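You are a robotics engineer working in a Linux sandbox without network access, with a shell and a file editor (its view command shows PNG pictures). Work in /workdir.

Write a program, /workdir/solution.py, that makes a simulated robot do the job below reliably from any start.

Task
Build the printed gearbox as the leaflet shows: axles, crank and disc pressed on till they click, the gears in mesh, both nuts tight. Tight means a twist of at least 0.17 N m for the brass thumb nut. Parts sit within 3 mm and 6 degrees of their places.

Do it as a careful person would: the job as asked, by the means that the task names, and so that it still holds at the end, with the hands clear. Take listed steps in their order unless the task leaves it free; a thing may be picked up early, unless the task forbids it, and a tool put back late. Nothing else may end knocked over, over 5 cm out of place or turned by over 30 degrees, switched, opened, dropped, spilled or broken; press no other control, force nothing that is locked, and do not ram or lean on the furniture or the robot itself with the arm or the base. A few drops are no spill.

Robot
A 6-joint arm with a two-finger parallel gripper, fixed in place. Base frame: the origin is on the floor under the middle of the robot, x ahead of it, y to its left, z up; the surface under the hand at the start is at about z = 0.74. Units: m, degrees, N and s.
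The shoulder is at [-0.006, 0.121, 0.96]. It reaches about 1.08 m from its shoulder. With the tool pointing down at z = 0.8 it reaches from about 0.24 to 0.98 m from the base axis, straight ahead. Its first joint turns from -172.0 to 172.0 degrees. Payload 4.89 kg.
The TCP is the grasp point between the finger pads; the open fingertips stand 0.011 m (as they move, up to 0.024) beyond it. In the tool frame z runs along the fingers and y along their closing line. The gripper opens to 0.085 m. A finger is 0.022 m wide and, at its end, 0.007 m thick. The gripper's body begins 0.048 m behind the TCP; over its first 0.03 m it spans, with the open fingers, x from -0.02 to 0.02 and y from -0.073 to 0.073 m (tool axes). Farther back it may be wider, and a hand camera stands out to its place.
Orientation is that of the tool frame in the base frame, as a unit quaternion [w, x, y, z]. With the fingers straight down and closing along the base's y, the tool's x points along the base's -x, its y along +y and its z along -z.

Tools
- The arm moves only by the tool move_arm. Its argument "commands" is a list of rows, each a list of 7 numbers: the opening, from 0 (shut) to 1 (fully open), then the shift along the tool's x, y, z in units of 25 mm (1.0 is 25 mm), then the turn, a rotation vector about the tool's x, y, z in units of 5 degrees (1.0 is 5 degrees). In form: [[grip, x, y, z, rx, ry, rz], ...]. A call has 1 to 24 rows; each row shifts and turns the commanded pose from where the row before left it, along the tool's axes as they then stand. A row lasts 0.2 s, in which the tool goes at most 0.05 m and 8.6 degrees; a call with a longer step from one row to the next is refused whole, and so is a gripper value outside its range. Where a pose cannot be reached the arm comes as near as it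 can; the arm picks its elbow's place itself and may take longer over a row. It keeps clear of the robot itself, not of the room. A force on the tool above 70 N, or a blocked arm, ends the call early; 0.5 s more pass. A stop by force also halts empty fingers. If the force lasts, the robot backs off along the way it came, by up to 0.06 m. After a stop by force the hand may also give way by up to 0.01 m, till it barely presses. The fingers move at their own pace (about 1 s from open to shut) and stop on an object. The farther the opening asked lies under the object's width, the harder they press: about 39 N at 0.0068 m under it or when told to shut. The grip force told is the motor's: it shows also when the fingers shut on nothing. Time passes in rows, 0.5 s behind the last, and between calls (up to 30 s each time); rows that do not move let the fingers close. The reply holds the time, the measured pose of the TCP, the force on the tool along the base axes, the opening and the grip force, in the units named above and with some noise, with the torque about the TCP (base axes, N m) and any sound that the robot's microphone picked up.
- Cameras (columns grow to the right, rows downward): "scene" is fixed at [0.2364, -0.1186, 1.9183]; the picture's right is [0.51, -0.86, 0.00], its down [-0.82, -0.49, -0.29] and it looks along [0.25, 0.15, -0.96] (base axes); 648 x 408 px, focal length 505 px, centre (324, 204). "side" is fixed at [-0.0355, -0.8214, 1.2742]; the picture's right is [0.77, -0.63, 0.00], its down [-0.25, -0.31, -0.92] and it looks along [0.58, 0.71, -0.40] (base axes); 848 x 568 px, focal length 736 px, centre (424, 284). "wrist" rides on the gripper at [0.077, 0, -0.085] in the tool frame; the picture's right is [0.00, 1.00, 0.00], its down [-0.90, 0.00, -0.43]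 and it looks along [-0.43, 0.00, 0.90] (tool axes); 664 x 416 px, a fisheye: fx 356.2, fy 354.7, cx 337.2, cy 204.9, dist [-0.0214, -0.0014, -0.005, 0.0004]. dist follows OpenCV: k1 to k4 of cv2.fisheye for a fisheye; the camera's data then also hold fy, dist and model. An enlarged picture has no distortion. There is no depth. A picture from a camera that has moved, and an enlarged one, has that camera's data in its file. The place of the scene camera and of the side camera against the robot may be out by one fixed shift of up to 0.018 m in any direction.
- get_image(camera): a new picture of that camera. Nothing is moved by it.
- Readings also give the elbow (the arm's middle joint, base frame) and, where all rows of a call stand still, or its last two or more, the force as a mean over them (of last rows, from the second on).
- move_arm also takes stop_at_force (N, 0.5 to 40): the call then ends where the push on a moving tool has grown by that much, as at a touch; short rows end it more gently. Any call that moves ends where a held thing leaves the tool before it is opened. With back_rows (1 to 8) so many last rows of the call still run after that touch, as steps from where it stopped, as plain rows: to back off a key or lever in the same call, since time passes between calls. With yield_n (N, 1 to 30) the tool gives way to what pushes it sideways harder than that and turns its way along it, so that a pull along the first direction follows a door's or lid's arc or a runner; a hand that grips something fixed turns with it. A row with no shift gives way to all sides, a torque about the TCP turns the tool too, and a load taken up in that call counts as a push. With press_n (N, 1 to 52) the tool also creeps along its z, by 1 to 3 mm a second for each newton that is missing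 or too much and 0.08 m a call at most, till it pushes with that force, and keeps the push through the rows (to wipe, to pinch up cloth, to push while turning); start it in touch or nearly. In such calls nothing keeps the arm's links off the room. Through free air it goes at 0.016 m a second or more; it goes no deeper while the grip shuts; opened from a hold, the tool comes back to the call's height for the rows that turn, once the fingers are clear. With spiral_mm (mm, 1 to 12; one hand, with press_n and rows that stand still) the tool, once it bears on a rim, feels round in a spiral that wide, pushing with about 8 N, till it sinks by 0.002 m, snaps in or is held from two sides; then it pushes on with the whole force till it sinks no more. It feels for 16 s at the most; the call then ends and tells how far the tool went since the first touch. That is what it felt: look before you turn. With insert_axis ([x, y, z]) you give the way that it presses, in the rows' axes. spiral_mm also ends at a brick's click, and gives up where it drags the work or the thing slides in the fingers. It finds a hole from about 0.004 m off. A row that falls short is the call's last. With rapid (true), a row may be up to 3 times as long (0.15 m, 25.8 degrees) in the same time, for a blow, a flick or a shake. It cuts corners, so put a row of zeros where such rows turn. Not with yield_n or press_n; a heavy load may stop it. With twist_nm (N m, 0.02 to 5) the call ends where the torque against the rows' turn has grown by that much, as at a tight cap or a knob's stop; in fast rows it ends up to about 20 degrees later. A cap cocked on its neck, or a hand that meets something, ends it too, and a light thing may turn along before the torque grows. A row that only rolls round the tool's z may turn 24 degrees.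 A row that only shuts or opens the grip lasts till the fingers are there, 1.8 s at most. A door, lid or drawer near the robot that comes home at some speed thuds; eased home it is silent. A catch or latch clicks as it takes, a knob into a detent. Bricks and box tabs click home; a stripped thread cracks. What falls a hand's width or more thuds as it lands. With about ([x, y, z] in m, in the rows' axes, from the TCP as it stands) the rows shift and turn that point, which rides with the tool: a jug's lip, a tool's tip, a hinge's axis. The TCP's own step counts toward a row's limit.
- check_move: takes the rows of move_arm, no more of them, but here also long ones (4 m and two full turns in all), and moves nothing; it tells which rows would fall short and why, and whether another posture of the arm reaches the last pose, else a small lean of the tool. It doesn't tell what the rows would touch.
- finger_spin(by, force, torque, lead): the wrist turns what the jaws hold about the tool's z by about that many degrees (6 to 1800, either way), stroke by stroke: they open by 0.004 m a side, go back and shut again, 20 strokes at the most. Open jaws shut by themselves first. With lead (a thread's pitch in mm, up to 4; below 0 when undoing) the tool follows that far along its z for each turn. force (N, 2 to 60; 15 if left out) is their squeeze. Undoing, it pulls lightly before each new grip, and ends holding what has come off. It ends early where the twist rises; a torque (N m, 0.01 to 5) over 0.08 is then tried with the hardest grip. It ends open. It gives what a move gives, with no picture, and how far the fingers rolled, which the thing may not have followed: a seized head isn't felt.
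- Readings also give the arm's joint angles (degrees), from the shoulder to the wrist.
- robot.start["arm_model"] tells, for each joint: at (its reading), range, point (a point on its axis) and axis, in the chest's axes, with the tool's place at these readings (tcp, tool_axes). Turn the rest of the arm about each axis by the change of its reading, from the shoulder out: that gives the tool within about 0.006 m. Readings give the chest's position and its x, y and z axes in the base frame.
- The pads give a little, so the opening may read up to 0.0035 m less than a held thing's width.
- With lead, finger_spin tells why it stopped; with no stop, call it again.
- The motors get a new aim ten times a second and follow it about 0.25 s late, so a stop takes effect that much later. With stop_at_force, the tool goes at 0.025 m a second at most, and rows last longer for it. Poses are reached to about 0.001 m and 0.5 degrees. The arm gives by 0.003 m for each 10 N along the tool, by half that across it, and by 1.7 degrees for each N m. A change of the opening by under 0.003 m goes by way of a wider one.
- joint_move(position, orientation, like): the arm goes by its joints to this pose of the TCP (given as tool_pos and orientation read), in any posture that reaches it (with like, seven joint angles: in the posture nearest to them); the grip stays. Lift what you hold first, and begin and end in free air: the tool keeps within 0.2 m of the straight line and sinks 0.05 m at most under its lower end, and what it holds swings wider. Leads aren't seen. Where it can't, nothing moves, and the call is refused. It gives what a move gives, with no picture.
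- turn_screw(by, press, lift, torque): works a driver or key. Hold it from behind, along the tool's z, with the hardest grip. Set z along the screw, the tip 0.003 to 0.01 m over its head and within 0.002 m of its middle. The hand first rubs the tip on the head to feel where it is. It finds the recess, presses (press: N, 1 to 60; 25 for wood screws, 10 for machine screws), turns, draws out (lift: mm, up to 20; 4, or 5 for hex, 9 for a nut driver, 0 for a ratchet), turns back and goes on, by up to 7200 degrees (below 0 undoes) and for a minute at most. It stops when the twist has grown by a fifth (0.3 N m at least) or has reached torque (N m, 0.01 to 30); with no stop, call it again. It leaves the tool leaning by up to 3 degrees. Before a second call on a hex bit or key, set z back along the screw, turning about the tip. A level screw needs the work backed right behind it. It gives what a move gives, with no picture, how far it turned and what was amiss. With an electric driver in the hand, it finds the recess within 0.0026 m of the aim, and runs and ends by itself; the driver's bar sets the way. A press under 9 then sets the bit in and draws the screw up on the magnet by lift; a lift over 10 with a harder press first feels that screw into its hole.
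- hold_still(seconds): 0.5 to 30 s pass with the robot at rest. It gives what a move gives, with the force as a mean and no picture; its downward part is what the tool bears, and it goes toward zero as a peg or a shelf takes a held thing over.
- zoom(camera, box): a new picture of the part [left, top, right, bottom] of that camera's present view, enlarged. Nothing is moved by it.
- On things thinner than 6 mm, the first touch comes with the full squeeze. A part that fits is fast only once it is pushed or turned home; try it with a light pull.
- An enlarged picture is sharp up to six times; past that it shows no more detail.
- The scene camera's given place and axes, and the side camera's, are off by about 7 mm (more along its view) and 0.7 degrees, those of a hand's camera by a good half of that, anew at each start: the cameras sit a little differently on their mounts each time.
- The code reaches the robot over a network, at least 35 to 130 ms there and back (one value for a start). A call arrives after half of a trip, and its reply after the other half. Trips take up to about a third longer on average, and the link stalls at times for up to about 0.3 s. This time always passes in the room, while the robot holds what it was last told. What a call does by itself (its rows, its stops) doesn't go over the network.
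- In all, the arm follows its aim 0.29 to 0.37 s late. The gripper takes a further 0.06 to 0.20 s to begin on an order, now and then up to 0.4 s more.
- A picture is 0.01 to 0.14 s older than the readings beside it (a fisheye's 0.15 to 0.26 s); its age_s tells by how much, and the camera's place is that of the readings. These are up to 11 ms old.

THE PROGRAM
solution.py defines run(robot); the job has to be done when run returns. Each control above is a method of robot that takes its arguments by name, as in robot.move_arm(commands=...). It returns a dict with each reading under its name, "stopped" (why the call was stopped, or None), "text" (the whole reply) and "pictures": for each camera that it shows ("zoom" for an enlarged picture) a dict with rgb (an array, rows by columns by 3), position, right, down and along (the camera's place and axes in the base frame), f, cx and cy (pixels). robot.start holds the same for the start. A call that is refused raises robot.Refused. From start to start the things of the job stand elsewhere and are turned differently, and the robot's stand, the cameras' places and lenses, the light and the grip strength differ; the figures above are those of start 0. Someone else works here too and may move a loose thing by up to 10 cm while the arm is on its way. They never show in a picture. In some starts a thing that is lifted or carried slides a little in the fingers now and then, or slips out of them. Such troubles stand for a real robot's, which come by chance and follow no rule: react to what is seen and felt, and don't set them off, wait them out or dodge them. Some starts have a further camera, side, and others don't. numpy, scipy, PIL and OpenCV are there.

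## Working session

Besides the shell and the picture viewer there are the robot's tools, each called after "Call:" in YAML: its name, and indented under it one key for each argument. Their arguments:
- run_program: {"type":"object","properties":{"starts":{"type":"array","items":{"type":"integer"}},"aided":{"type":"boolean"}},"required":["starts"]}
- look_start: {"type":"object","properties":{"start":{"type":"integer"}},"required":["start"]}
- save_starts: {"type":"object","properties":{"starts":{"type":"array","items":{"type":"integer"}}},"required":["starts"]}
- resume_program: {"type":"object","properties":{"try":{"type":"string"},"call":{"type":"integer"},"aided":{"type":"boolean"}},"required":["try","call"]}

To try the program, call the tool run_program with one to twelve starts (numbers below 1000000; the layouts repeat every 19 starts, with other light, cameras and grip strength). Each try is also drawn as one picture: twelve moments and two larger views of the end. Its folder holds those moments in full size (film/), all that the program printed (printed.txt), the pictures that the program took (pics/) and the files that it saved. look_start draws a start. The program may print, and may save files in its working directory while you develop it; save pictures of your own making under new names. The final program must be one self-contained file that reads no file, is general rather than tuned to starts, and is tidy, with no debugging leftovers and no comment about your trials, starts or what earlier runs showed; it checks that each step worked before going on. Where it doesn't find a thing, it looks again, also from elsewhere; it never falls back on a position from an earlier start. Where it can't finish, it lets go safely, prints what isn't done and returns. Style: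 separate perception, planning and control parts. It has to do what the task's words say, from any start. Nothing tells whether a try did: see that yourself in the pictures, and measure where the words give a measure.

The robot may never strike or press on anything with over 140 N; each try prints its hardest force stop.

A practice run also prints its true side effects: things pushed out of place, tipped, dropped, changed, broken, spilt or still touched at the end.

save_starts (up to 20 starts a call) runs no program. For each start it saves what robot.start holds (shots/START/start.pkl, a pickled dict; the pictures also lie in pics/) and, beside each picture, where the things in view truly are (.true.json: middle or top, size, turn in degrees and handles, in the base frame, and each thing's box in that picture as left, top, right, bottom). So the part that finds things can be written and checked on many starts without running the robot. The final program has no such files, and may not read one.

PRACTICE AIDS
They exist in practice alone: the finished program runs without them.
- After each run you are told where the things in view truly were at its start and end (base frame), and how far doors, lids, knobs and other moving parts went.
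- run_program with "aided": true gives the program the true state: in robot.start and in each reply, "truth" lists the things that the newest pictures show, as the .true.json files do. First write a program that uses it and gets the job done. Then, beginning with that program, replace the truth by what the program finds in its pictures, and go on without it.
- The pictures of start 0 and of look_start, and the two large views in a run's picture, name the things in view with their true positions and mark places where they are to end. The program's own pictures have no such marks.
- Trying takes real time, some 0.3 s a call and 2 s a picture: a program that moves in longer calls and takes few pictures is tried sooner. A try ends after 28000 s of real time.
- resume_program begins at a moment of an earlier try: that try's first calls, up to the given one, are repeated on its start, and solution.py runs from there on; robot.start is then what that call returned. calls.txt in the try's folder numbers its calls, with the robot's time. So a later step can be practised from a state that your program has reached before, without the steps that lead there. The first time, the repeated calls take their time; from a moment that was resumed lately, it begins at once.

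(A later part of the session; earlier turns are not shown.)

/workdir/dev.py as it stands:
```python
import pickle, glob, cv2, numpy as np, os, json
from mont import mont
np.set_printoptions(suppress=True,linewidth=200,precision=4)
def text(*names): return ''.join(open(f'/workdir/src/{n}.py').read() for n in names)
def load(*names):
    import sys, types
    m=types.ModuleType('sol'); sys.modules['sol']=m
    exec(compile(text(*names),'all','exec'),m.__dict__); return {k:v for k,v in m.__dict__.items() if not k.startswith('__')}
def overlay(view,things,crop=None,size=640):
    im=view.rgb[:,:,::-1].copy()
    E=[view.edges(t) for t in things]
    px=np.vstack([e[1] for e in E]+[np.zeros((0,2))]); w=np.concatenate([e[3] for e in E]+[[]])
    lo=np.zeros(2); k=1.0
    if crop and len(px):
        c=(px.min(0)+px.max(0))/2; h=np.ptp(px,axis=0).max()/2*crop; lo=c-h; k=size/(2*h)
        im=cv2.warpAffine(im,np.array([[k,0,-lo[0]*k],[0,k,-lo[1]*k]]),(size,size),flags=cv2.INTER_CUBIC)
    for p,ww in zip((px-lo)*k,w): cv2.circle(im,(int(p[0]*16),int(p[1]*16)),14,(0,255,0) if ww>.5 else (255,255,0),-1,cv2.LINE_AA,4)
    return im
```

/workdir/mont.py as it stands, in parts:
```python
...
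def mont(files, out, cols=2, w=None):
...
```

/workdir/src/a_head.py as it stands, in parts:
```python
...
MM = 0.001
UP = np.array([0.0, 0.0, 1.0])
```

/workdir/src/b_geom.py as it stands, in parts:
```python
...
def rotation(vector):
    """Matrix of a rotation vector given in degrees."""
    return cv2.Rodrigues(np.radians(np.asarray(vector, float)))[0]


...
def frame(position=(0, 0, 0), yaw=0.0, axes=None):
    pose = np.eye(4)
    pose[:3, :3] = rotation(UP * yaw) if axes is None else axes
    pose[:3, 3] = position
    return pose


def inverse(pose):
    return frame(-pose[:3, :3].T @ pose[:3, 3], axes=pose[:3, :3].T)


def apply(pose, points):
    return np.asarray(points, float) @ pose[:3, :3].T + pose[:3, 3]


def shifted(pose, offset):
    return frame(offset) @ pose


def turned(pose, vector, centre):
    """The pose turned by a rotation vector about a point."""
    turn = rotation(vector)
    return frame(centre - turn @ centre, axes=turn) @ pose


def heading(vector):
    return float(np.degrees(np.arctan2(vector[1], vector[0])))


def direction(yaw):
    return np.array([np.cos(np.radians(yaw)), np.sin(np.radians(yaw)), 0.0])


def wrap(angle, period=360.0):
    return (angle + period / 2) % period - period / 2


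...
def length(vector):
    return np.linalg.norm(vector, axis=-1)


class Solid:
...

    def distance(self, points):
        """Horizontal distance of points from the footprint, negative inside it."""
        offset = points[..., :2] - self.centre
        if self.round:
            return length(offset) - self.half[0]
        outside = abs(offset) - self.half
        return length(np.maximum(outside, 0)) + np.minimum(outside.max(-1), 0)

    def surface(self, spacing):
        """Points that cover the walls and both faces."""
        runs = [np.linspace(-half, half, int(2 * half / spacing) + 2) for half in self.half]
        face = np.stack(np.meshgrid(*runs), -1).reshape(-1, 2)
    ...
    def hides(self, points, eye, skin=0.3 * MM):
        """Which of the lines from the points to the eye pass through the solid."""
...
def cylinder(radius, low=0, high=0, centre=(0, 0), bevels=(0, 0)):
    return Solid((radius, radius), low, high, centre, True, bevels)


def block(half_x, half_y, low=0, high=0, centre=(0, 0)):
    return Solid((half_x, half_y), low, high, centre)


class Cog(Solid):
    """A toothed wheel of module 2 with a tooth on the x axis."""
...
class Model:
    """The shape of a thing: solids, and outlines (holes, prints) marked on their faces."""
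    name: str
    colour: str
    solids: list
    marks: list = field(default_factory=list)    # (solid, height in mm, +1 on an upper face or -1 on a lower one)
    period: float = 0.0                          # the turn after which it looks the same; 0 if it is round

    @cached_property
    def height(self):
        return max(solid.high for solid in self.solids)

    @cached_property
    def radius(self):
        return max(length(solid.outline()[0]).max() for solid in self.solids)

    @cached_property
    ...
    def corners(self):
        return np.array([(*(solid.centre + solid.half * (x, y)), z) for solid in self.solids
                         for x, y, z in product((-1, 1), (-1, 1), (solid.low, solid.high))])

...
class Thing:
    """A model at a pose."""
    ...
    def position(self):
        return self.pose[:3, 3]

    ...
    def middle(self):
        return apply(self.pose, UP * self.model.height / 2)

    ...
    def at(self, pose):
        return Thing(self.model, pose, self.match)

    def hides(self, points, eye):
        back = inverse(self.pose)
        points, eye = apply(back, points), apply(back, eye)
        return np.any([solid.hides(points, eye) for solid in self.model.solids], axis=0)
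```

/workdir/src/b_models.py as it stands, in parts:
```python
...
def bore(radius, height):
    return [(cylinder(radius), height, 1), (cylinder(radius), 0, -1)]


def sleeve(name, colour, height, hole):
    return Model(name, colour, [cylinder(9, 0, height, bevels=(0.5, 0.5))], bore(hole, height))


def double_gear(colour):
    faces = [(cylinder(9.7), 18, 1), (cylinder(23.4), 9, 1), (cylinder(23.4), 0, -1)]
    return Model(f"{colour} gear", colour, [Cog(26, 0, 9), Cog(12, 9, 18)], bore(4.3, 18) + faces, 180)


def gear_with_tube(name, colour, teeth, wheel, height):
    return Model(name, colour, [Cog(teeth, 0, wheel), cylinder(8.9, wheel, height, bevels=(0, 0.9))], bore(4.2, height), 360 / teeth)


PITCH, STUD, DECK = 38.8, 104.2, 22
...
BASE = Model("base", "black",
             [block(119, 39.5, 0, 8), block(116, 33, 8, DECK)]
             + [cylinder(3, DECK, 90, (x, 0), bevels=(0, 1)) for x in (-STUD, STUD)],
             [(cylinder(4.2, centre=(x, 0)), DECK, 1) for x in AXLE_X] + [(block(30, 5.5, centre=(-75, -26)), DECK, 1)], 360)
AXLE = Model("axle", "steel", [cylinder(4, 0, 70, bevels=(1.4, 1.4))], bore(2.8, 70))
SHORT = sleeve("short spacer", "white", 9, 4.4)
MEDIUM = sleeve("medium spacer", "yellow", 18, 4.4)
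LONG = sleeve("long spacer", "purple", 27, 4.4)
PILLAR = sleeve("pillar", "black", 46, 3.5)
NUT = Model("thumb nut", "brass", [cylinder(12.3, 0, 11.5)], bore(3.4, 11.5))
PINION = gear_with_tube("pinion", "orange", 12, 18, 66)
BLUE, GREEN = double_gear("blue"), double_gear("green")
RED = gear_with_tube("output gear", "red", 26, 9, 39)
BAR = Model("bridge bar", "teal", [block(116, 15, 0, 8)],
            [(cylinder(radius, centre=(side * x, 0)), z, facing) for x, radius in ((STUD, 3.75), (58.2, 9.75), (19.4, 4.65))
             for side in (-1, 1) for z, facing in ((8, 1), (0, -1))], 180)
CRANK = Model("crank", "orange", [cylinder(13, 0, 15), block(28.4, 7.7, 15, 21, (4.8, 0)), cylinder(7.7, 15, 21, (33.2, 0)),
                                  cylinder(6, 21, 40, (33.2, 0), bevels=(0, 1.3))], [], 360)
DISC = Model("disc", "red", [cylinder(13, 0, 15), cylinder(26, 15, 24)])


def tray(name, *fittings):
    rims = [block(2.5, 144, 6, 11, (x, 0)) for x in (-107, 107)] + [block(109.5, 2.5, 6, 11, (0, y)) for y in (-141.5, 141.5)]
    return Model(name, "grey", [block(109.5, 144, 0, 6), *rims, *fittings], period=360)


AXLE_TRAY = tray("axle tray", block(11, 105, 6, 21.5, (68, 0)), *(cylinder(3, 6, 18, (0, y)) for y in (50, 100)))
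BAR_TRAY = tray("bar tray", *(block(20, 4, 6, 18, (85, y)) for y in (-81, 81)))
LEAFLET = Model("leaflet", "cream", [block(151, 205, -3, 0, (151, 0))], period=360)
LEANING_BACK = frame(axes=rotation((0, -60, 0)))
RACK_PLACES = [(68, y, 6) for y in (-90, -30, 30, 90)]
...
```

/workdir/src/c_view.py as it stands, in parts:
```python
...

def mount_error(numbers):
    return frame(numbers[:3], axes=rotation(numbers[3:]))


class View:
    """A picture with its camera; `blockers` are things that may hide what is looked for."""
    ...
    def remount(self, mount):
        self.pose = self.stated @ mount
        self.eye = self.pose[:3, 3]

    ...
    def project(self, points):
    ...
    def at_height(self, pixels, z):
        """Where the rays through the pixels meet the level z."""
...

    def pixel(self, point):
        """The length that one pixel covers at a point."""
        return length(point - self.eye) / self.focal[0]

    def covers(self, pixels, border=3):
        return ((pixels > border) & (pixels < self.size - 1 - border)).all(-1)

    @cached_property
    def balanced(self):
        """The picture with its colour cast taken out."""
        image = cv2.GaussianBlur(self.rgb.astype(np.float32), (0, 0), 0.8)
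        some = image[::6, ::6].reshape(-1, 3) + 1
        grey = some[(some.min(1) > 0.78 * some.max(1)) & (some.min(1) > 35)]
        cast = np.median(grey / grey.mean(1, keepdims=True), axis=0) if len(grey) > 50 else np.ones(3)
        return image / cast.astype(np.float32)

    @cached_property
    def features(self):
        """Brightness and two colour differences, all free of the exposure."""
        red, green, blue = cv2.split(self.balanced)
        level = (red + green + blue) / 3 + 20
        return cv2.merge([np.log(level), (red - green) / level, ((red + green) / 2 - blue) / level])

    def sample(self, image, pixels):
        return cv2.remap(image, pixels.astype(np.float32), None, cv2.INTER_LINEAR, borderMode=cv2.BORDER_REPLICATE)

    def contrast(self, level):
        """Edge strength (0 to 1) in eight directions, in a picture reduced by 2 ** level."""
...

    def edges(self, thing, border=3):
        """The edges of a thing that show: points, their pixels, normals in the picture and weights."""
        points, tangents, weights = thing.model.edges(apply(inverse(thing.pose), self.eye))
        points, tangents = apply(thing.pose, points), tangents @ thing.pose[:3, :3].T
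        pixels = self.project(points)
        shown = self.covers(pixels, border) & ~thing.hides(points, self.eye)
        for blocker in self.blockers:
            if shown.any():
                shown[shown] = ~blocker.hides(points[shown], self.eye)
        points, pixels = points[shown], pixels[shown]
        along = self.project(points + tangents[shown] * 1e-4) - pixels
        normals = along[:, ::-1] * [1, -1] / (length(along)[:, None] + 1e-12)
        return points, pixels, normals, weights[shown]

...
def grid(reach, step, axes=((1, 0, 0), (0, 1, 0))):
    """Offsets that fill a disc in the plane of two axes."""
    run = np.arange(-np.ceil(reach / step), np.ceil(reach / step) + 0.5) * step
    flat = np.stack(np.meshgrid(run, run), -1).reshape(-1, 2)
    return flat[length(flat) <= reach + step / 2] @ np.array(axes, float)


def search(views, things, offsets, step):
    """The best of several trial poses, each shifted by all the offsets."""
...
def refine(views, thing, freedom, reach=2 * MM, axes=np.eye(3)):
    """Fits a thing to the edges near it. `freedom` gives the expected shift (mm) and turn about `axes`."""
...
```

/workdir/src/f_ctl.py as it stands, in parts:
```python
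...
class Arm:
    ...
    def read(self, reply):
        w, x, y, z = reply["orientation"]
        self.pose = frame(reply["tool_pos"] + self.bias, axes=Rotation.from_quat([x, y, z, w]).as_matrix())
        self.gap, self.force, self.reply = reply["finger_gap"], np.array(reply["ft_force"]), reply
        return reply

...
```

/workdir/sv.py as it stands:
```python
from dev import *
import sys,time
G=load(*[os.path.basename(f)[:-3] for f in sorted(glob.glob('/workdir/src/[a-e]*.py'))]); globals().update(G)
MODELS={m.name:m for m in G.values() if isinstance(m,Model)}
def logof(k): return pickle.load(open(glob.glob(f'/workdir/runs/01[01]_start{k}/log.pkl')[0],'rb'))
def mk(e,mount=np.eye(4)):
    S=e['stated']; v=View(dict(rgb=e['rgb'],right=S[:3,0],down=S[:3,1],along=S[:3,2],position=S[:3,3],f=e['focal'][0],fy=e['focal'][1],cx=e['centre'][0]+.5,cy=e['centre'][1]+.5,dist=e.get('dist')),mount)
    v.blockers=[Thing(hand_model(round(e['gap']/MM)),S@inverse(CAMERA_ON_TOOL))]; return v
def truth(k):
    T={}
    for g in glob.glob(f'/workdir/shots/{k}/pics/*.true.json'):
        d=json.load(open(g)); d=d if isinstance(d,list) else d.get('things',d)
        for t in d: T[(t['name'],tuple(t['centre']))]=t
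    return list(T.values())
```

View /workdir/v/a.png

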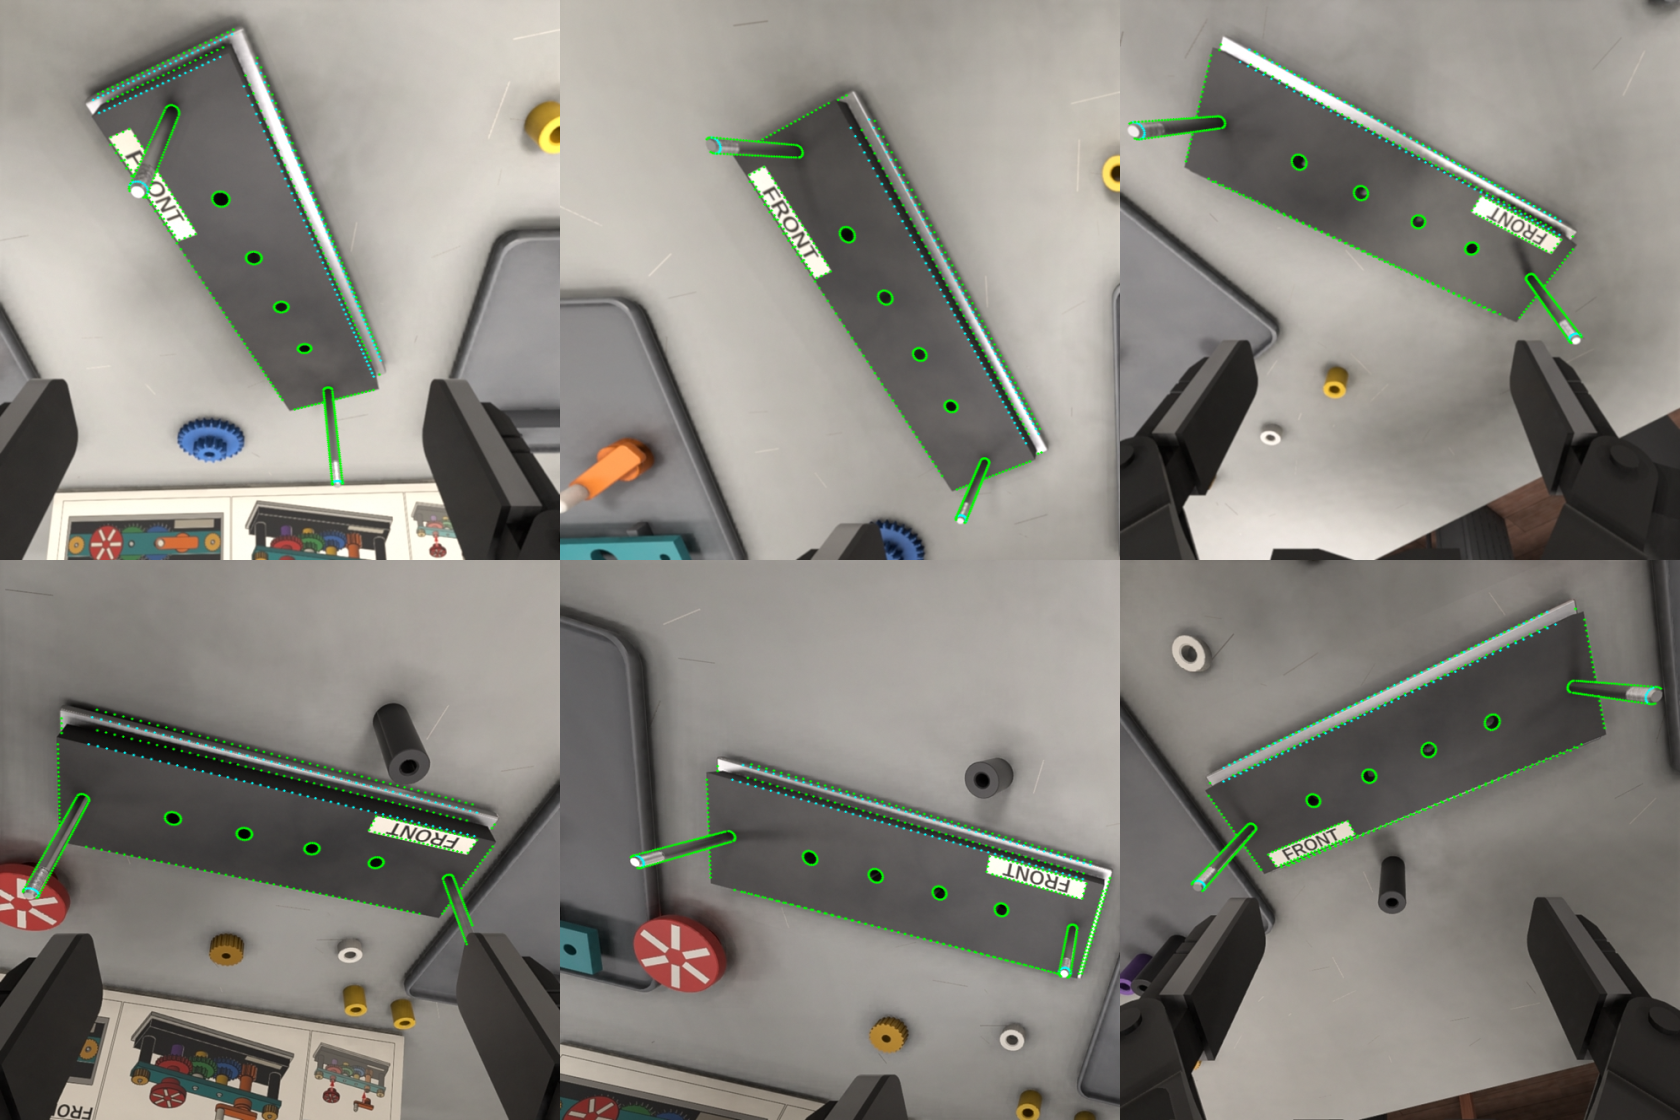

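```bash
cd /workdir && cat > t21.py <<'EOF'
from sv import *
C=pickle.load(open('cal010.pkl','rb'))
NM={'short spacer':SHORT,'medium spacer':MEDIUM,'long spacer':LONG,'orange tall pinion':PINION,'blue double gear':BLUE,'green double gear':GREEN,'red output gear':RED,'bridge bar':BAR,'bridge pillar':PILLAR,'steel axle':AXLE}
S={}
for k in range(19):
    V=[mk(e,C[k][0]) for e in logof(k)['log'] if e['tag']=='survey']
    for v in V:
        hsv=cv2.cvtColor(v.balanced/255,cv2.COLOR_RGB2HSV); lv=v.features[...,0]
        small=(lv[::2,::2]*40).clip(0,255).astype(np.uint8)
        bg=cv2.resize(cv2.medianBlur(small,31).astype(np.float32)/40,lv.shape[::-1])
        im=np.dstack([hsv,lv-bg,v.features[...,1:]])
        for t in truth(k):
            if t['name'] not in NM or t['tilt']>5: continue
            m=NM[t['name']]; th=Thing(m,frame((*t['centre'][:2],t['foot_top_z'][0]-.001),t['yaw']))
            if length(th.middle-v.eye)>.5: continue
            r={AXLE:1,BAR:11}.get(m,6.5)*MM
            P=apply(th.pose,[[*(direction(a)[:2]*r),m.height] for a in range(0,360,45)]); px=v.project(P)
            if not v.covers(px).all() or v.blockers[0].hides(P,v.eye).any(): continue
            s=v.sample(im[...,:3].copy(),px[None])[0]; s2=v.sample(im[...,3:].copy(),px[None])[0]
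            s[:,0]=wrap(s[:,0]-150)+150
            S.setdefault(m.name,[]).append(np.median(np.hstack([s,s2]),0))
    v=V[4]; hsv=cv2.cvtColor(v.balanced/255,cv2.COLOR_RGB2HSV)
    print(k,np.percentile(hsv[20:250,100:560,1],[50,70]).round(2),v.rgb[20:250,100:560].reshape(-1,3).mean(0).round(),end=' | ')
print()
for n,a in S.items():
    a=np.array(a); print(n,len(a)); print(np.percentile(a,[0,5,50,95,100],axis=0).T.round(2).tolist())
EOF
python t21.py
```

```text
0 [0.01 0.04] [149. 145. 141.] | 1 [0.02 0.02] [170. 163. 154.] | 2 [0.01 0.04] [137. 135. 129.] | 3 [0.02 0.03] [119. 120. 112.] | 4 [0.01 0.05] [128. 125. 125.] | 5 [0.01 0.04] [141. 147. 148.] | 6 [0.01 0.04] [146. 145. 142.] | 7 [0.02 0.04] [140. 128. 119.] | 8 [0.01 0.04] [165. 162. 157.] | 9 [0.01 0.03] [112. 110. 103.] | 10 [0.01 0.03] [142. 139. 137.] | 11 [0.01 0.04] [127. 121. 114.] | 12 [0.01 0.03] [123. 120. 115.] | 13 [0.01 0.04] [120. 116. 113.] | 14 [0.02 0.04] [145. 139. 132.] | 15 [0.02 0.03] [130. 125. 116.] | 16 [0.01 0.03] [135. 129. 122.] | 17 [0.01 0.05] [150. 150. 150.] | 18 [0.01 0.04] [131. 127. 122.] | 
short spacer 99
[[6.34, 21.33, 46.63, 223.58, 323.15], [0.01, 0.01, 0.02, 0.05, 0.08], [0.39, 0.65, 0.83, 0.98, 1.03], [-0.01, 0.12, 0.3, 0.53, 0.66], [-0.03, -0.02, 0.01, 0.02, 0.02], [-0.06, -0.04, 0.01, 0.02, 0.03]]
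medium spacer 84
[[39.6, 43.14, 44.36, 50.73, 58.93], [0.33, 0.48, 0.59, 0.64, 0.67], [0.52, 0.61, 0.78, 0.93, 0.96], [-0.14, -0.08, 0.03, 0.3, 0.33], [0.01, 0.08, 0.18, 0.2, 0.25], [0.34, 0.48, 0.6, 0.67, 0.71]]
pillar 84
[[11.64, 130.16, 248.79, 296.79, 303.45], [0.01, 0.01, 0.02, 0.05, 0.12], [0.19, 0.22, 0.29, 0.38, 0.46], [-0.85, -0.7, -0.47, -0.18, -0.14], [-0.04, -0.01, 0.01, 0.02, 0.02], [-0.09, -0.03, -0.01, 0.01, 0.01]]
axle 158
[[-8.66, 168.88, 226.04, 255.49, 313.34], [0.0, 0.01, 0.03, 0.09, 0.12], [0.51, 0.57, 0.73, 1.0, 1.05], [0.11, 0.19, 0.46, 0.74, 0.86], [-0.05, -0.03, -0.0, 0.01, 0.03], [-0.09, -0.07, -0.03, 0.0, 0.02]]
long spacer 45
[[263.01, 264.94, 266.52, 267.38, 268.15], [0.33, 0.34, 0.38, 0.4, 0.41], [0.43, 0.51, 0.61, 0.77, 0.79], [-0.25, -0.21, -0.11, 0.14, 0.17], [0.15, 0.15, 0.18, 0.19, 0.2], [-0.34, -0.34, -0.32, -0.28, -0.27]]
pinion 51
[[19.92, 20.81, 22.57, 25.03, 38.36], [0.48, 0.51, 0.59, 0.67, 0.7], [0.56, 0.59, 0.7, 0.88, 0.94], [-0.27, -0.22, -0.0, 0.28, 0.36], [0.2, 0.4, 0.47, 0.55, 0.58], [0.41, 0.43, 0.51, 0.62, 0.65]]
green gear 52
[[127.4, 128.97, 131.61, 133.77, 136.28], [0.27, 0.32, 0.38, 0.43, 0.44], [0.4, 0.45, 0.54, 0.67, 0.7], [-0.35, -0.31, -0.03, 0.08, 0.13], [-0.51, -0.5, -0.41, -0.33, -0.28], [0.06, 0.1, 0.13, 0.15, 0.16]]
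output gear 53
[[0.32, 0.39, 1.09, 7.1, 73.67], [0.38, 0.45, 0.53, 0.58, 0.59], [0.47, 0.5, 0.6, 0.76, 0.82], [-0.37, -0.31, -0.11, 0.12, 0.17], [0.44, 0.54, 0.65, 0.75, 0.78], [0.22, 0.28, 0.34, 0.39, 0.4]]
bridge bar 68
[[186.29, 186.68, 187.97, 188.92, 189.07], [0.4, 0.4, 0.47, 0.51, 0.51], [0.37, 0.45, 0.55, 0.67, 0.76], [0.01, 0.02, 0.1, 0.17, 0.21], [-0.47, -0.46, -0.42, -0.35, -0.34], [-0.31, -0.3, -0.27, -0.23, -0.23]]
blue gear 40
[[216.29, 217.0, 218.26, 219.34, 220.08], [0.45, 0.46, 0.53, 0.59, 0.6], [0.45, 0.48, 0.63, 0.76, 0.9], [-0.23, -0.22, -0.05, 0.11, 0.13], [-0.29, -0.27, -0.23, -0.19, -0.18], [-0.62, -0.6, -0.51, -0.44, -0.42]]
```

```bash
cd /workdir && python - <<'EOF'
s=open('src/c_view.py').read()
s=s.replace('''    def covers(self, pixels, border=3):
        return ((pixels > border) & (pixels < self.size - 1 - border)).all(-1)
''','''    def shows(self, points):
        """Which of the points lie in the picture with no blocker before them."""
        pixels = self.project(points)
        shown = ((pixels > 3) & (pixels < self.size - 4)).all(-1)
        for blocker in self.blockers:
            if shown.any():
                shown[shown] = ~blocker.hides(points[shown], self.eye)
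        return shown
''')
s=s.replace('''    def edges(self, thing, border=3):''','''    def edges(self, thing):''')
s=s.replace('''        pixels = self.project(points)
        shown = self.covers(pixels, border) & ~thing.hides(points, self.eye)
        for blocker in self.blockers:
            if shown.any():
                shown[shown] = ~blocker.hides(points[shown], self.eye)
        points, pixels = points[shown], pixels[shown]
''','''        shown = self.shows(points) & ~thing.hides(points, self.eye)
        points, pixels = points[shown], self.project(points[shown])
''')
s=s.replace('''    def sample(self, image, pixels):''','''    @cached_property
    def colours(self):
        """A mask for each colour; white and black are what stands out from the grey around it."""
        hue, saturation, value = cv2.split(cv2.cvtColor(self.balanced / 255, cv2.COLOR_RGB2HSV))
        vivid = (saturation > 0.22) & (value > 0.1)
        masks = {name: vivid & ((hue - first) % 360 < last - first) for name, (first, last) in HUES.items()}
        level, shrink = self.features[..., 0], 180 / self.focal[0]
        around = cv2.medianBlur((cv2.resize(level, None, fx=shrink, fy=shrink) * 40).astype(np.uint8), 31)
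        level = level - cv2.resize(around.astype(np.float32) / 40, level.shape[::-1])
        return {**masks, "white": ~vivid & (level > 0.08), "black": ~vivid & (level < -0.2),
                "steel": ~vivid & (abs(level) > 0.15)}

    def sample(self, image, pixels):''')
s=s.replace('''

def mount_error(''','''HUES = {"red": (-15, 11), "orange": (11, 32), "yellow": (32, 70), "green": (100, 160), "teal": (170, 202),
        "blue": (203, 240), "purple": (245, 300)}


def mount_error(''')
open('src/c_view.py','w').write(s)

s=open('src/b_geom.py').read()
s=s.replace('''    period: float = 0.0                          # the turn after which it looks the same; 0 if it is round
''','''    period: float = 0.0                          # the turn after which it looks the same; 0 if it is round
    tips: tuple = ()                             # how far it may have tipped when it does not stand upright
''')
s=s.replace('''    def hides(self, points, eye):
        back = inverse(self.pose)
        points, eye = apply(back, points), apply(back, eye)
        return np.any([solid.hides(points, eye) for solid in self.model.solids], axis=0)
''','''    def distance(self, points):
        return self.model.distance(apply(inverse(self.pose), np.atleast_2d(points)))

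    def hides(self, points, eye):
        back = inverse(self.pose)
        points, eye = apply(back, points), apply(back, eye)
        hidden = self.model.box.hides(points, eye)
        if hidden.any():
            hidden[hidden] = np.any([solid.hides(points[hidden], eye) for solid in self.model.solids], axis=0)
        return hidden
''')
s=s.replace('''    def distance(self, points):
        """Distance of points from the model, negative inside it."""''','''    @cached_property
    def box(self):
        low, high = self.corners.min(0) / MM, self.corners.max(0) / MM
        return block(*(high - low)[:2] / 2, low[2], high[2], (high + low)[:2] / 2)

    def distance(self, points):
        """Distance of points from the model, negative inside it."""''')
open('src/b_geom.py','w').write(s)

s=open('src/b_models.py').read()
s=s.replace('bore(hole, height))','bore(hole, height), tips=(90,))')
s=s.replace('bore(4.3, 18) + faces, 180)','bore(4.3, 18) + faces, 180, (147, 180))')
s=s.replace('''def gear_with_tube(name, colour, teeth, wheel, height):
    return Model(name, colour, [Cog(teeth, 0, wheel), cylinder(8.9, wheel, height, bevels=(0, 0.9))], bore(4.2, height), 360 / teeth)
''','''def gear_with_tube(name, colour, teeth, wheel, height, tip):
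    solids = [Cog(teeth, 0, wheel), cylinder(8.9, wheel, height, bevels=(0, 0.9))]
    return Model(name, colour, solids, bore(4.2, height), 360 / teeth, (tip,))
''')
s=s.replace('12, 18, 66)','12, 18, 66, 96)').replace('26, 9, 39)','26, 9, 39, 122)')
s=s.replace('bore(2.8, 70))','bore(2.8, 70), tips=(90,))').replace('"thumb nut", "brass"','"thumb nut", "yellow"').replace('bore(3.4, 11.5))','bore(3.4, 11.5), tips=(90,))')
s=s.replace('[cylinder(13, 0, 15), cylinder(26, 15, 24)])','[cylinder(13, 0, 15), cylinder(26, 15, 24)], tips=(49, 180))')
s=s.replace('''

def tray(''','''PARTS = (BAR, RED, DISC, PINION, CRANK, BLUE, GREEN, LONG, MEDIUM, NUT, SHORT, PILLAR, AXLE)


def tray(''')
open('src/b_models.py','w').write(s)
EOF
cat > src/d_find.py <<'EOF'


def blobs(view, colour):
    """The pixels of each patch of a colour."""
    mask = cv2.morphologyEx(view.colours[colour].astype(np.uint8), cv2.MORPH_OPEN, np.ones((2, 2), np.uint8))
    count, labels, boxes, _ = cv2.connectedComponentsWithStats(mask)
    return [np.argwhere(labels[top:top + high, left:left + wide] == label)[:, ::-1] + (left, top)
            for label, (left, top, wide, high, area) in enumerate(boxes) if label and area >= 12]


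def colouring(views, thing):
    """How much more of its colour shows within a thing's outline than just around it (1 at best)."""
    inside, around = [], []
    for view in views:
        if view.shows(thing.middle[None])[0]:
            outline = np.zeros(view.rgb.shape[:2], np.uint8)
            for solid in thing.model.solids:
                hull = cv2.convexHull(view.project(apply(thing.pose, solid.surface(20 * MM))).round().astype(np.int32))
                cv2.fillConvexPoly(outline, hull, 1)
            reach = 2 * int(2 * MM / view.pixel(thing.middle)) + 3
            near, far = (cv2.dilate(outline, np.ones((size, size), np.uint8)) for size in (reach, 2 * reach + 1))
            inside.append(view.colours[thing.model.colour][outline > 0].mean())
            around.append(view.colours[thing.model.colour][far > near].mean())
    return float(np.mean(inside) - np.mean(around)) if inside else 0.0


def best_views(views, point, count=3):
    """The views that show a point, the sharpest first."""
    return sorted((view for view in views if view.shows(point[None])[0]), key=lambda view: view.pixel(point))[:count]


def find_bench(view, table):
    """The bench's frame, told by the bridge bar: x points away from the robot. None if the bar does not show whole."""
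    for pixels in blobs(view, BAR.colour):
        points = view.at_height(pixels, table + 0.025)[:, :2]
        (x, y), sides, angle = cv2.minAreaRect(points.astype(np.float32))
        if 0.21 < max(sides) < 0.26 and 0.02 < min(sides) < 0.06:
            yaw = angle + 90 * (sides[0] > sides[1])
            return frame((x, y, table), heading((x, y)) + wrap(yaw - heading((x, y)), 180))
    return None


def brightness(views, points):
    """The middle brightness of each point among the views that show it."""
    flat = points.reshape(-1, 3)
    levels = [np.ma.array(view.sample(view.features, view.project(points))[..., 0].ravel(), mask=~view.shows(flat))
              for view in views]
    levels = np.ma.median(np.ma.array(levels), axis=0)
    return levels.filled(np.ma.median(levels)).reshape(points.shape[:2])


def find_base(views, bench):
    """The base is the darkest oblong on the bench; its label tells its ends apart."""
    cell = 5 * MM
    xs, ys = (np.arange(low, high, cell) for low, high in BENCH_TOP)
    points = apply(bench, np.stack(np.meshgrid(xs, ys, [DECK * MM]), -1)[:, :, 0])
    plan = brightness(views, points).astype(np.float32)
    window = np.stack(np.meshgrid(*[np.arange(-28, 29) * cell] * 2, [0]), -1)[:, :, 0]
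    guesses = []
    for yaw in range(0, 180, 4):
        distance = BASE.solids[1].distance(apply(frame(yaw=-yaw), window))
        deck, rim = distance < 0, (distance > 10 * MM) & (distance < 25 * MM)
        response = cv2.filter2D(plan, -1, (deck / deck.sum() - rim / rim.sum()).astype(np.float32))
        place = points[np.unravel_index(response.argmin(), response.shape)] - UP * DECK * MM
        guesses.append((response.min(), Thing(BASE, frame(place, heading(bench[:3, 0]) + yaw))))
    fits = []
    for _, guess in sorted(guesses, key=lambda entry: entry[0])[:3]:
        near = best_views(views, guess.position)
        fits.append(refine(near, search(near, [guess], grid(12 * MM, 2 * MM), 2 * MM), (3, 3, 3, 0, 0, 2), 4 * MM))
    base = max(fits, key=lambda fit: fit.match)
    label = np.array([[(x, -26, DECK) for x in range(-100, -49, 5)]]) * MM
    ends = [base.at(base.pose @ frame(yaw=turn)) for turn in (0, 180)]
    return max(ends, key=lambda end: brightness(views, apply(end.pose, label)).mean())


def find_fixture(views, guess, reach=0.05):
    """A tray or the leaflet near where it is expected."""
    near = sorted(views, key=lambda view: length(view.eye - guess.middle))[:4]
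    trials = [guess.at(turned(guess.pose, UP * turn, guess.position)) for turn in range(-8, 9, 2)]
    return refine(near, search(near, trials, grid(reach, 4 * MM), 4 * MM), (4, 4, 0, 0, 0, 2), 5 * MM)


def resting(model, tip, yaw, point):
    """A part tipped and turned so, lying or standing with its bulk over a point of a surface."""
    axes = rotation(UP * yaw) @ rotation((0, tip, 0))
    cloud = model.cloud @ axes.T
    return Thing(model, frame(point - np.r_[cloud[:, :2].mean(0), cloud[:, 2].min()], axes=axes))


def find_spin(views, thing):
    """A toothed part turned about its axis till its teeth meet those in the pictures."""
    trials = [thing.at(thing.pose @ frame(yaw=turn)) for turn in np.arange(0, thing.model.period, 1.5)]
    return search(views, trials, np.zeros((1, 3)), 0.3 * MM)


def fit_part(views, model, tip, point):
    """The best fit of a part that rests near a point; its match counts both edges and colour."""
    toothed = isinstance(model.solids[0], Cog)
    step = 1.5 * MM if model.radius < 0.03 else 3 * MM
    if tip % 180 == 0 and (toothed or not model.period):
        yaws = (0, 3.5, 7, 10.5) if toothed else (0,)
    else:
        yaws = np.arange(0, 360, np.degrees(2.5 * step / max(model.radius, model.height / 2)))
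    trials = [resting(model, tip, yaw, point) for yaw in yaws]
    part = search(views, trials, grid(10 * MM + model.radius / 4, step), step)
    freedom = (2, 2, 0, 0, 0, 5 if len(yaws) > 1 else 0)
    part = refine(views, part, freedom)
    if toothed and part.match > 0.25:
        part = refine(views, find_spin(views[:2], part), freedom, MM)
    part.match *= np.clip(colouring(views, part) / 0.35, 0, 1)
    return part


class Bench:
    """What stands where: the fixtures, the base with the parts fitted to it, and the loose parts."""

    def __init__(self, pose):
        self.pose, self.trays, self.base, self.fitted, self.loose = pose, [], None, [], []
        self.leaflet = Thing(LEAFLET, pose @ frame((0.075, 0.25, 0)) @ LEANING_BACK)

    @property
    def table(self):
        return self.pose[2, 3]

    @property
    def assembly(self):
        return [part.at(self.base.pose @ part.pose) for part in self.fitted]

    @property
    def fixed(self):
        return [self.leaflet, *self.trays, *[self.base] * (self.base is not None), *self.assembly]

    def find_fixtures(self, views):
        self.leaflet = find_fixture(views, self.leaflet.at(shifted(self.leaflet.pose, UP * (self.table - self.leaflet.position[2]))))
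        self.trays = [find_fixture(views, Thing(model, self.pose @ frame(place)))
                      for model, place in ((AXLE_TRAY, (-0.082, 0.58, 0)), (BAR_TRAY, (-0.082, 0, 0)))]

    def support(self, point):
        """The point of the table, a tray or the base's deck that lies under a point."""
        floors = [(tray, tray.model.solids[0]) for tray in self.trays] + [(self.base, BASE.solids[1])]
        heights = [floor.high for thing, floor in floors if floor.distance(apply(inverse(thing.pose), point)) < 0]
        return np.r_[point[:2], self.table + max(heights, default=0.0)]

    def holds(self, point):
        low, high = np.array(BENCH_TOP).T
        local = apply(inverse(self.pose), point)[:2]
        return (local > low).all() and (local < high).all()

    def spots(self, views, model):
        """Points at which a patch of the part's colour and size shows."""
        found = []
        for view in views:
            for pixels in blobs(view, model.colour):
                point = view.at_height(pixels.mean(0), self.table + model.height / 3)
                area = len(pixels) * view.pixel(point) ** 2 / (model.radius * 2 * max(model.height, min(model.radius, 0.03)))
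                if 0.15 < area < 4 and length(point - view.eye) < 0.55 and self.holds(point) and view.shows(point[None])[0]:
                    found.append((view.pixel(point), point))
        return [point for _, point in sorted(found, key=lambda entry: entry[0])]

    def racked_axles(self, views):
        tray = self.trays[0]
        for place in RACK_PLACES:
            axle = Thing(AXLE, tray.pose @ frame(np.array(place) * MM))
            near = best_views(views, apply(axle.pose, UP * AXLE.height))
            if near:
                yield refine(near, search(near, [axle], grid(4 * MM, MM), MM), (1, 1, 0, 0, 0, 0))

    def find_parts(self, views, models=PARTS, centre=None, reach=np.inf):
        """The loose parts of these kinds that the views show, within reach of a centre."""
        def wanted(point):
            return centre is None or length((point - centre)[:2]) < reach

        fits = [axle for axle in self.racked_axles(views) if wanted(axle.position)] if AXLE in models else []
        for model in models:
            tried = []
            for point in self.spots(views, model):
                sure = [fit for fit in fits if fit.match > SURE]
                if (not wanted(point) or any(length(point - other) < 8 * MM for other in tried)
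                        or any(fit.distance(point)[0] < 3 * MM for fit in sure)):
                    continue
                tried.append(point)
                near, ground = best_views(views, point), self.support(point)
                if model is BAR:
                    fits.append(fit_part(near, model, 0, ground + UP * 12 * MM))
                for tip in (0, *model.tips):
                    fits.append(fit_part(near, model, tip, ground))
                    if fits[-1].match > SURE:
                        break
        parts = []
        for fit in sorted(fits, key=lambda fit: -fit.match):
            if fit.match > LIKELY and all(part.distance(fit.cloud).min() > -MM for part in parts):
                parts.append(fit)
        return parts
EOF
sed -i 's/^HUES = /BENCH_TOP = ((-0.48, 0.3), (-0.4, 0.9))    # its extent along x and y of the bench frame\nLIKELY, SURE = 0.3, 0.7                    # matches at which a part counts as seen\nHUES = /' src/c_view.py
cat > t22.py <<'EOF'
from sv import *
C=pickle.load(open('cal010.pkl','rb')); out={}
for k in range(19):
    s=pickle.load(open(f'shots/{k}/start.pkl','rb')); L=logof(k); t0=time.time()
    fb={c:find_bench(View(p),.74) for c,p in s['pictures'].items()}
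    txt={c:None if b is None else (((b[:2,3]-L['bench'][:2,3])*1000).round().tolist(),round(wrap(heading(b[:3,0])-heading(L['bench'][:3,0])),1)) for c,b in fb.items()}
    b=next((b for b in fb.values() if b is not None),L['bench'])
    V=[mk(e) for e in L['log'] if e['tag']=='survey']
    base=find_base(V,b); T=Thing(BASE,C[k][1])
    print(k,txt,'base',((base.position-T.position)*1000).round(1),round(wrap(base.yaw-T.yaw),1),round(base.match,2),round(time.time()-t0,1),end=' ')
    for v in V: v.remount(C[k][0])
    B=Bench(b); B.pose[2,3]=T.position[2]; B.base=T; B.find_fixtures(V)
    print([((apply(inverse(L['bench']),t.position)[:2]*1000).round().tolist(),round(wrap(t.yaw-heading(L['bench'][:3,0])),1),round(t.match,2)) for t in [B.leaflet]+B.trays],round(time.time()-t0,1))
    out[k]=(B.pose,B.leaflet.pose,[t.pose for t in B.trays])
pickle.dump(out,open('fix010.pkl','wb'))
EOF
python t22.py | sed 's/np.float64//g'
```

```text
0 {'scene': ([-4.0, 12.0], 1.3), 'wrist': ([-11.0, 14.0], 0.5), 'side': ([-2.0, -5.0], 1.0)} base [-245.6  630.6    2.7] 70.8 0.22 1.8 [([76.0, 247.0], -4.6, (0.75)), ([-75.0, 581.0], -3.7, (0.48)), ([-80.0, -1.0], 0.1, (0.6))] 3.5
1 {'scene': ([-6.0, -21.0], 0.5), 'wrist': None, 'side': None} base [326.2 -52.2  -0.7] -77.5 0.36 2.0 [([90.0, 249.0], -1.5, (0.49)), ([-80.0, 591.0], 0.1, (0.67)), ([-80.0, -1.0], 0.1, (0.64))] 4.6
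2 {'scene': ([6.0, -4.0], 0.3), 'wrist': ([1.0, 1.0], 0.7), 'side': None} base [357.5  17.9   2.3] 89.4 0.36 2.6 [([86.0, 286.0], -2.1, (0.51)), ([-84.0, 583.0], -1.3, (0.66)), ([-85.0, 1.0], 0.1, (0.6))] 4.2
3 {'scene': ([20.0, -13.0], -0.4), 'wrist': None, 'side': ([35.0, 10.0], 0.3)} base [232.9  32.5   0.8] 177.6 0.33 2.4 [([78.0, 268.0], -1.7, (0.45)), ([-102.0, 601.0], 0.4, (0.55)), ([-79.0, 1.0], -0.1, (0.6))] 4.5
4 {'scene': ([11.0, 11.0], 0.1), 'wrist': None, 'side': None} base [-309.9  529.9    4. ] 78.8 0.31 1.8 [([93.0, 310.0], -3.1, (0.46)), ([-69.0, 597.0], -4.2, (0.65)), ([-77.0, -1.0], -0.4, (0.54))] 3.6
5 {'scene': ([16.0, -8.0], -0.3), 'wrist': None, 'side': ([12.0, 4.0], 0.3)} base [ 228.7 -263.1    3.4] 68.1 0.32 2.8 [([68.0, 303.0], -5.6, (0.51)), ([-80.0, 592.0], -0.1, (0.66)), ([-76.0, 1.0], -0.7, (0.55))] 5.0
6 {'scene': ([18.0, 12.0], -0.2), 'wrist': None, 'side': ([9.0, 18.0], 0.1)} base [147.7 110.5   2.4] -66.1 0.34 2.1 [([105.0, 294.0], -1.4, (0.83)), ([-79.0, 591.0], -0.1, (0.67)), ([-79.0, 1.0], 0.1, (0.63))] 3.7
7 {'scene': ([-13.0, -14.0], -0.4), 'wrist': ([-9.0, 5.0], -0.5), 'side': ([-4.0, -7.0], -1.9)} base [251.6  16.3  -0.8] 0.1 0.32 2.0 [([112.0, 235.0], -0.7, (0.47)), ([-80.0, 590.0], 0.4, (0.62)), ([-80.0, -1.0], 0.4, (0.61))] 3.6
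8 {'scene': ([3.0, -1.0], 0.7), 'wrist': ([-3.0, -8.0], 0.1), 'side': ([1.0, 3.0], 0.5)} base [-3.8 -5.5  2.1] -4.5 0.4 2.1 [([98.0, 298.0], -4.7, (0.29)), ([-79.0, 591.0], 0.0, (0.62)), ([-79.0, 1.0], 0.6, (0.47))] 4.8
9 {'scene': ([-4.0, -6.0], 0.1), 'wrist': None, 'side': ([-0.0, 13.0], 0.8)} base [-1.1 -0.4  3.5] -0.0 0.85 2.7 [([101.0, 285.0], 3.2, (0.73)), ([-76.0, 591.0], -0.1, (0.41)), ([-79.0, 3.0], -1.8, (0.48))] 4.4
10 {'scene': ([-21.0, -13.0], -0.8), 'wrist': ([-12.0, 4.0], 0.1), 'side': ([7.0, 11.0], -0.4)} base [-385.1 -645.6    2.1] -179.6 0.33 1.3 [([96.0, 211.0], -1.5, (0.43)), ([-80.0, 590.0], 0.2, (0.65)), ([-80.0, -1.0], 0.4, (0.63))] 3.0
11 {'scene': ([-3.0, 2.0], 0.5), 'wrist': ([-2.0, -6.0], 0.3), 'side': None} base [ 412.7 -103.6    1.7] 96.7 0.28 1.9 [([100.0, 276.0], 3.3, (0.75)), ([-74.0, 592.0], -0.2, (0.45)), ([-79.0, 1.0], -0.3, (0.58))] 3.5
12 {'scene': ([4.0, -17.0], -0.1), 'wrist': ([2.0, -0.0], 0.6), 'side': None} base [268.6 -17.6  -1.3] 178.9 0.32 1.9 [([104.0, 277.0], -1.1, (0.59)), ([-80.0, 590.0], -0.2, (0.6)), ([-80.0, -1.0], -0.0, (0.62))] 3.5
13 {'scene': ([16.0, -12.0], 0.2), 'wrist': ([1.0, -4.0], 0.0), 'side': ([-26.0, 23.0], -0.7)} base [ 240.3 -115.5   -1.3] 4.8 0.34 2.3 [([102.0, 274.0], -0.2, (0.75)), ([-79.0, 590.0], 0.1, (0.61)), ([-80.0, -1.0], 0.3, (0.58))] 4.9
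14 {'scene': ([9.0, -3.0], 0.1), 'wrist': None, 'side': ([-1.0, 9.0], 0.1)} base [ 178.3 -152.4    0.5] 177.3 0.33 2.8 [([71.0, 200.0], -2.4, (0.38)), ([-96.0, 602.0], 1.9, (0.64)), ([-81.0, -1.0], 0.1, (0.62))] 4.6
15 {'scene': ([10.0, -11.0], 0.4), 'wrist': None, 'side': None} base [242.2  13.8   1.1] -5.1 0.34 1.8 [([101.0, 225.0], -0.8, (0.47)), ([-81.0, 592.0], -0.1, (0.66)), ([-86.0, 1.0], -0.0, (0.66))] 3.4
16 {'scene': None, 'wrist': ([-4.0, -3.0], -0.2), 'side': None} base [-2.3 -3.1 -0.8] -0.2 0.7 1.7 [([106.0, 288.0], -6.2, (0.29)), ([-70.0, 591.0], 0.9, (0.68)), ([-77.0, -0.0], -0.3, (0.55))] 3.2
17 {'scene': ([-14.0, -2.0], 0.1), 'wrist': None, 'side': None} base [-2.8 -1.6 -1.4] -0.1 0.77 1.9 [([92.0, 232.0], 4.8, (0.4)), ([-81.0, 591.0], 0.2, (0.64)), ([-81.0, 1.0], 0.1, (0.6))] 3.3
18 {'scene': ([6.0, -30.0], -0.8), 'wrist': None, 'side': ([22.0, 23.0], -0.2)} base [-4.7  1.6  0.3] -1.5 0.65 1.8 [([81.0, 266.0], -0.2, (0.52)), ([-79.0, 591.0], 0.1, (0.68)), ([-75.0, 0.0], -0.8, (0.53))] 3.5
```

```bash
cd /workdir && cat > t23.py <<'EOF'
from sv import *
C=pickle.load(open('cal010.pkl','rb')); F=pickle.load(open('fix010.pkl','rb')); ims=[];im2=[]
for k in (0,3,5,8,10,16):
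    L=logof(k); V=[mk(e,C[k][0]) for e in L['log'] if e['tag']=='survey']
    cell=.004; xs,ys=np.arange(-.6,.45,cell),np.arange(-.55,1.05,cell)
    P=apply(L['bench'],np.stack(np.meshgrid(xs,ys,[0.]),-1)[:,:,0])
    p=np.exp(brightness(V,P))-20; im=cv2.cvtColor(p.clip(0,255).astype(np.uint8),cv2.COLOR_GRAY2BGR)
    cv2.rectangle(im,(int((-.48+.6)/cell),int((-.4+.55)/cell)),(int((.3+.6)/cell),int((.9+.55)/cell)),(0,255,0),1)
    ims.append(im); im2.append(overlay(V[3],[Thing(LEAFLET,F[k][1])]))
mont(ims,'v/a.png',6,262); mont(im2,'v/b.png',3,524)
mont(['v/a.png'],'v/a.png',1,1572)
a=cv2.imread('v/a.png');b=cv2.imread('v/b.png');cv2.imwrite('v/a.png',np.vstack([a,b]))
EOF
python t23.py
```

```text
(no output)
```

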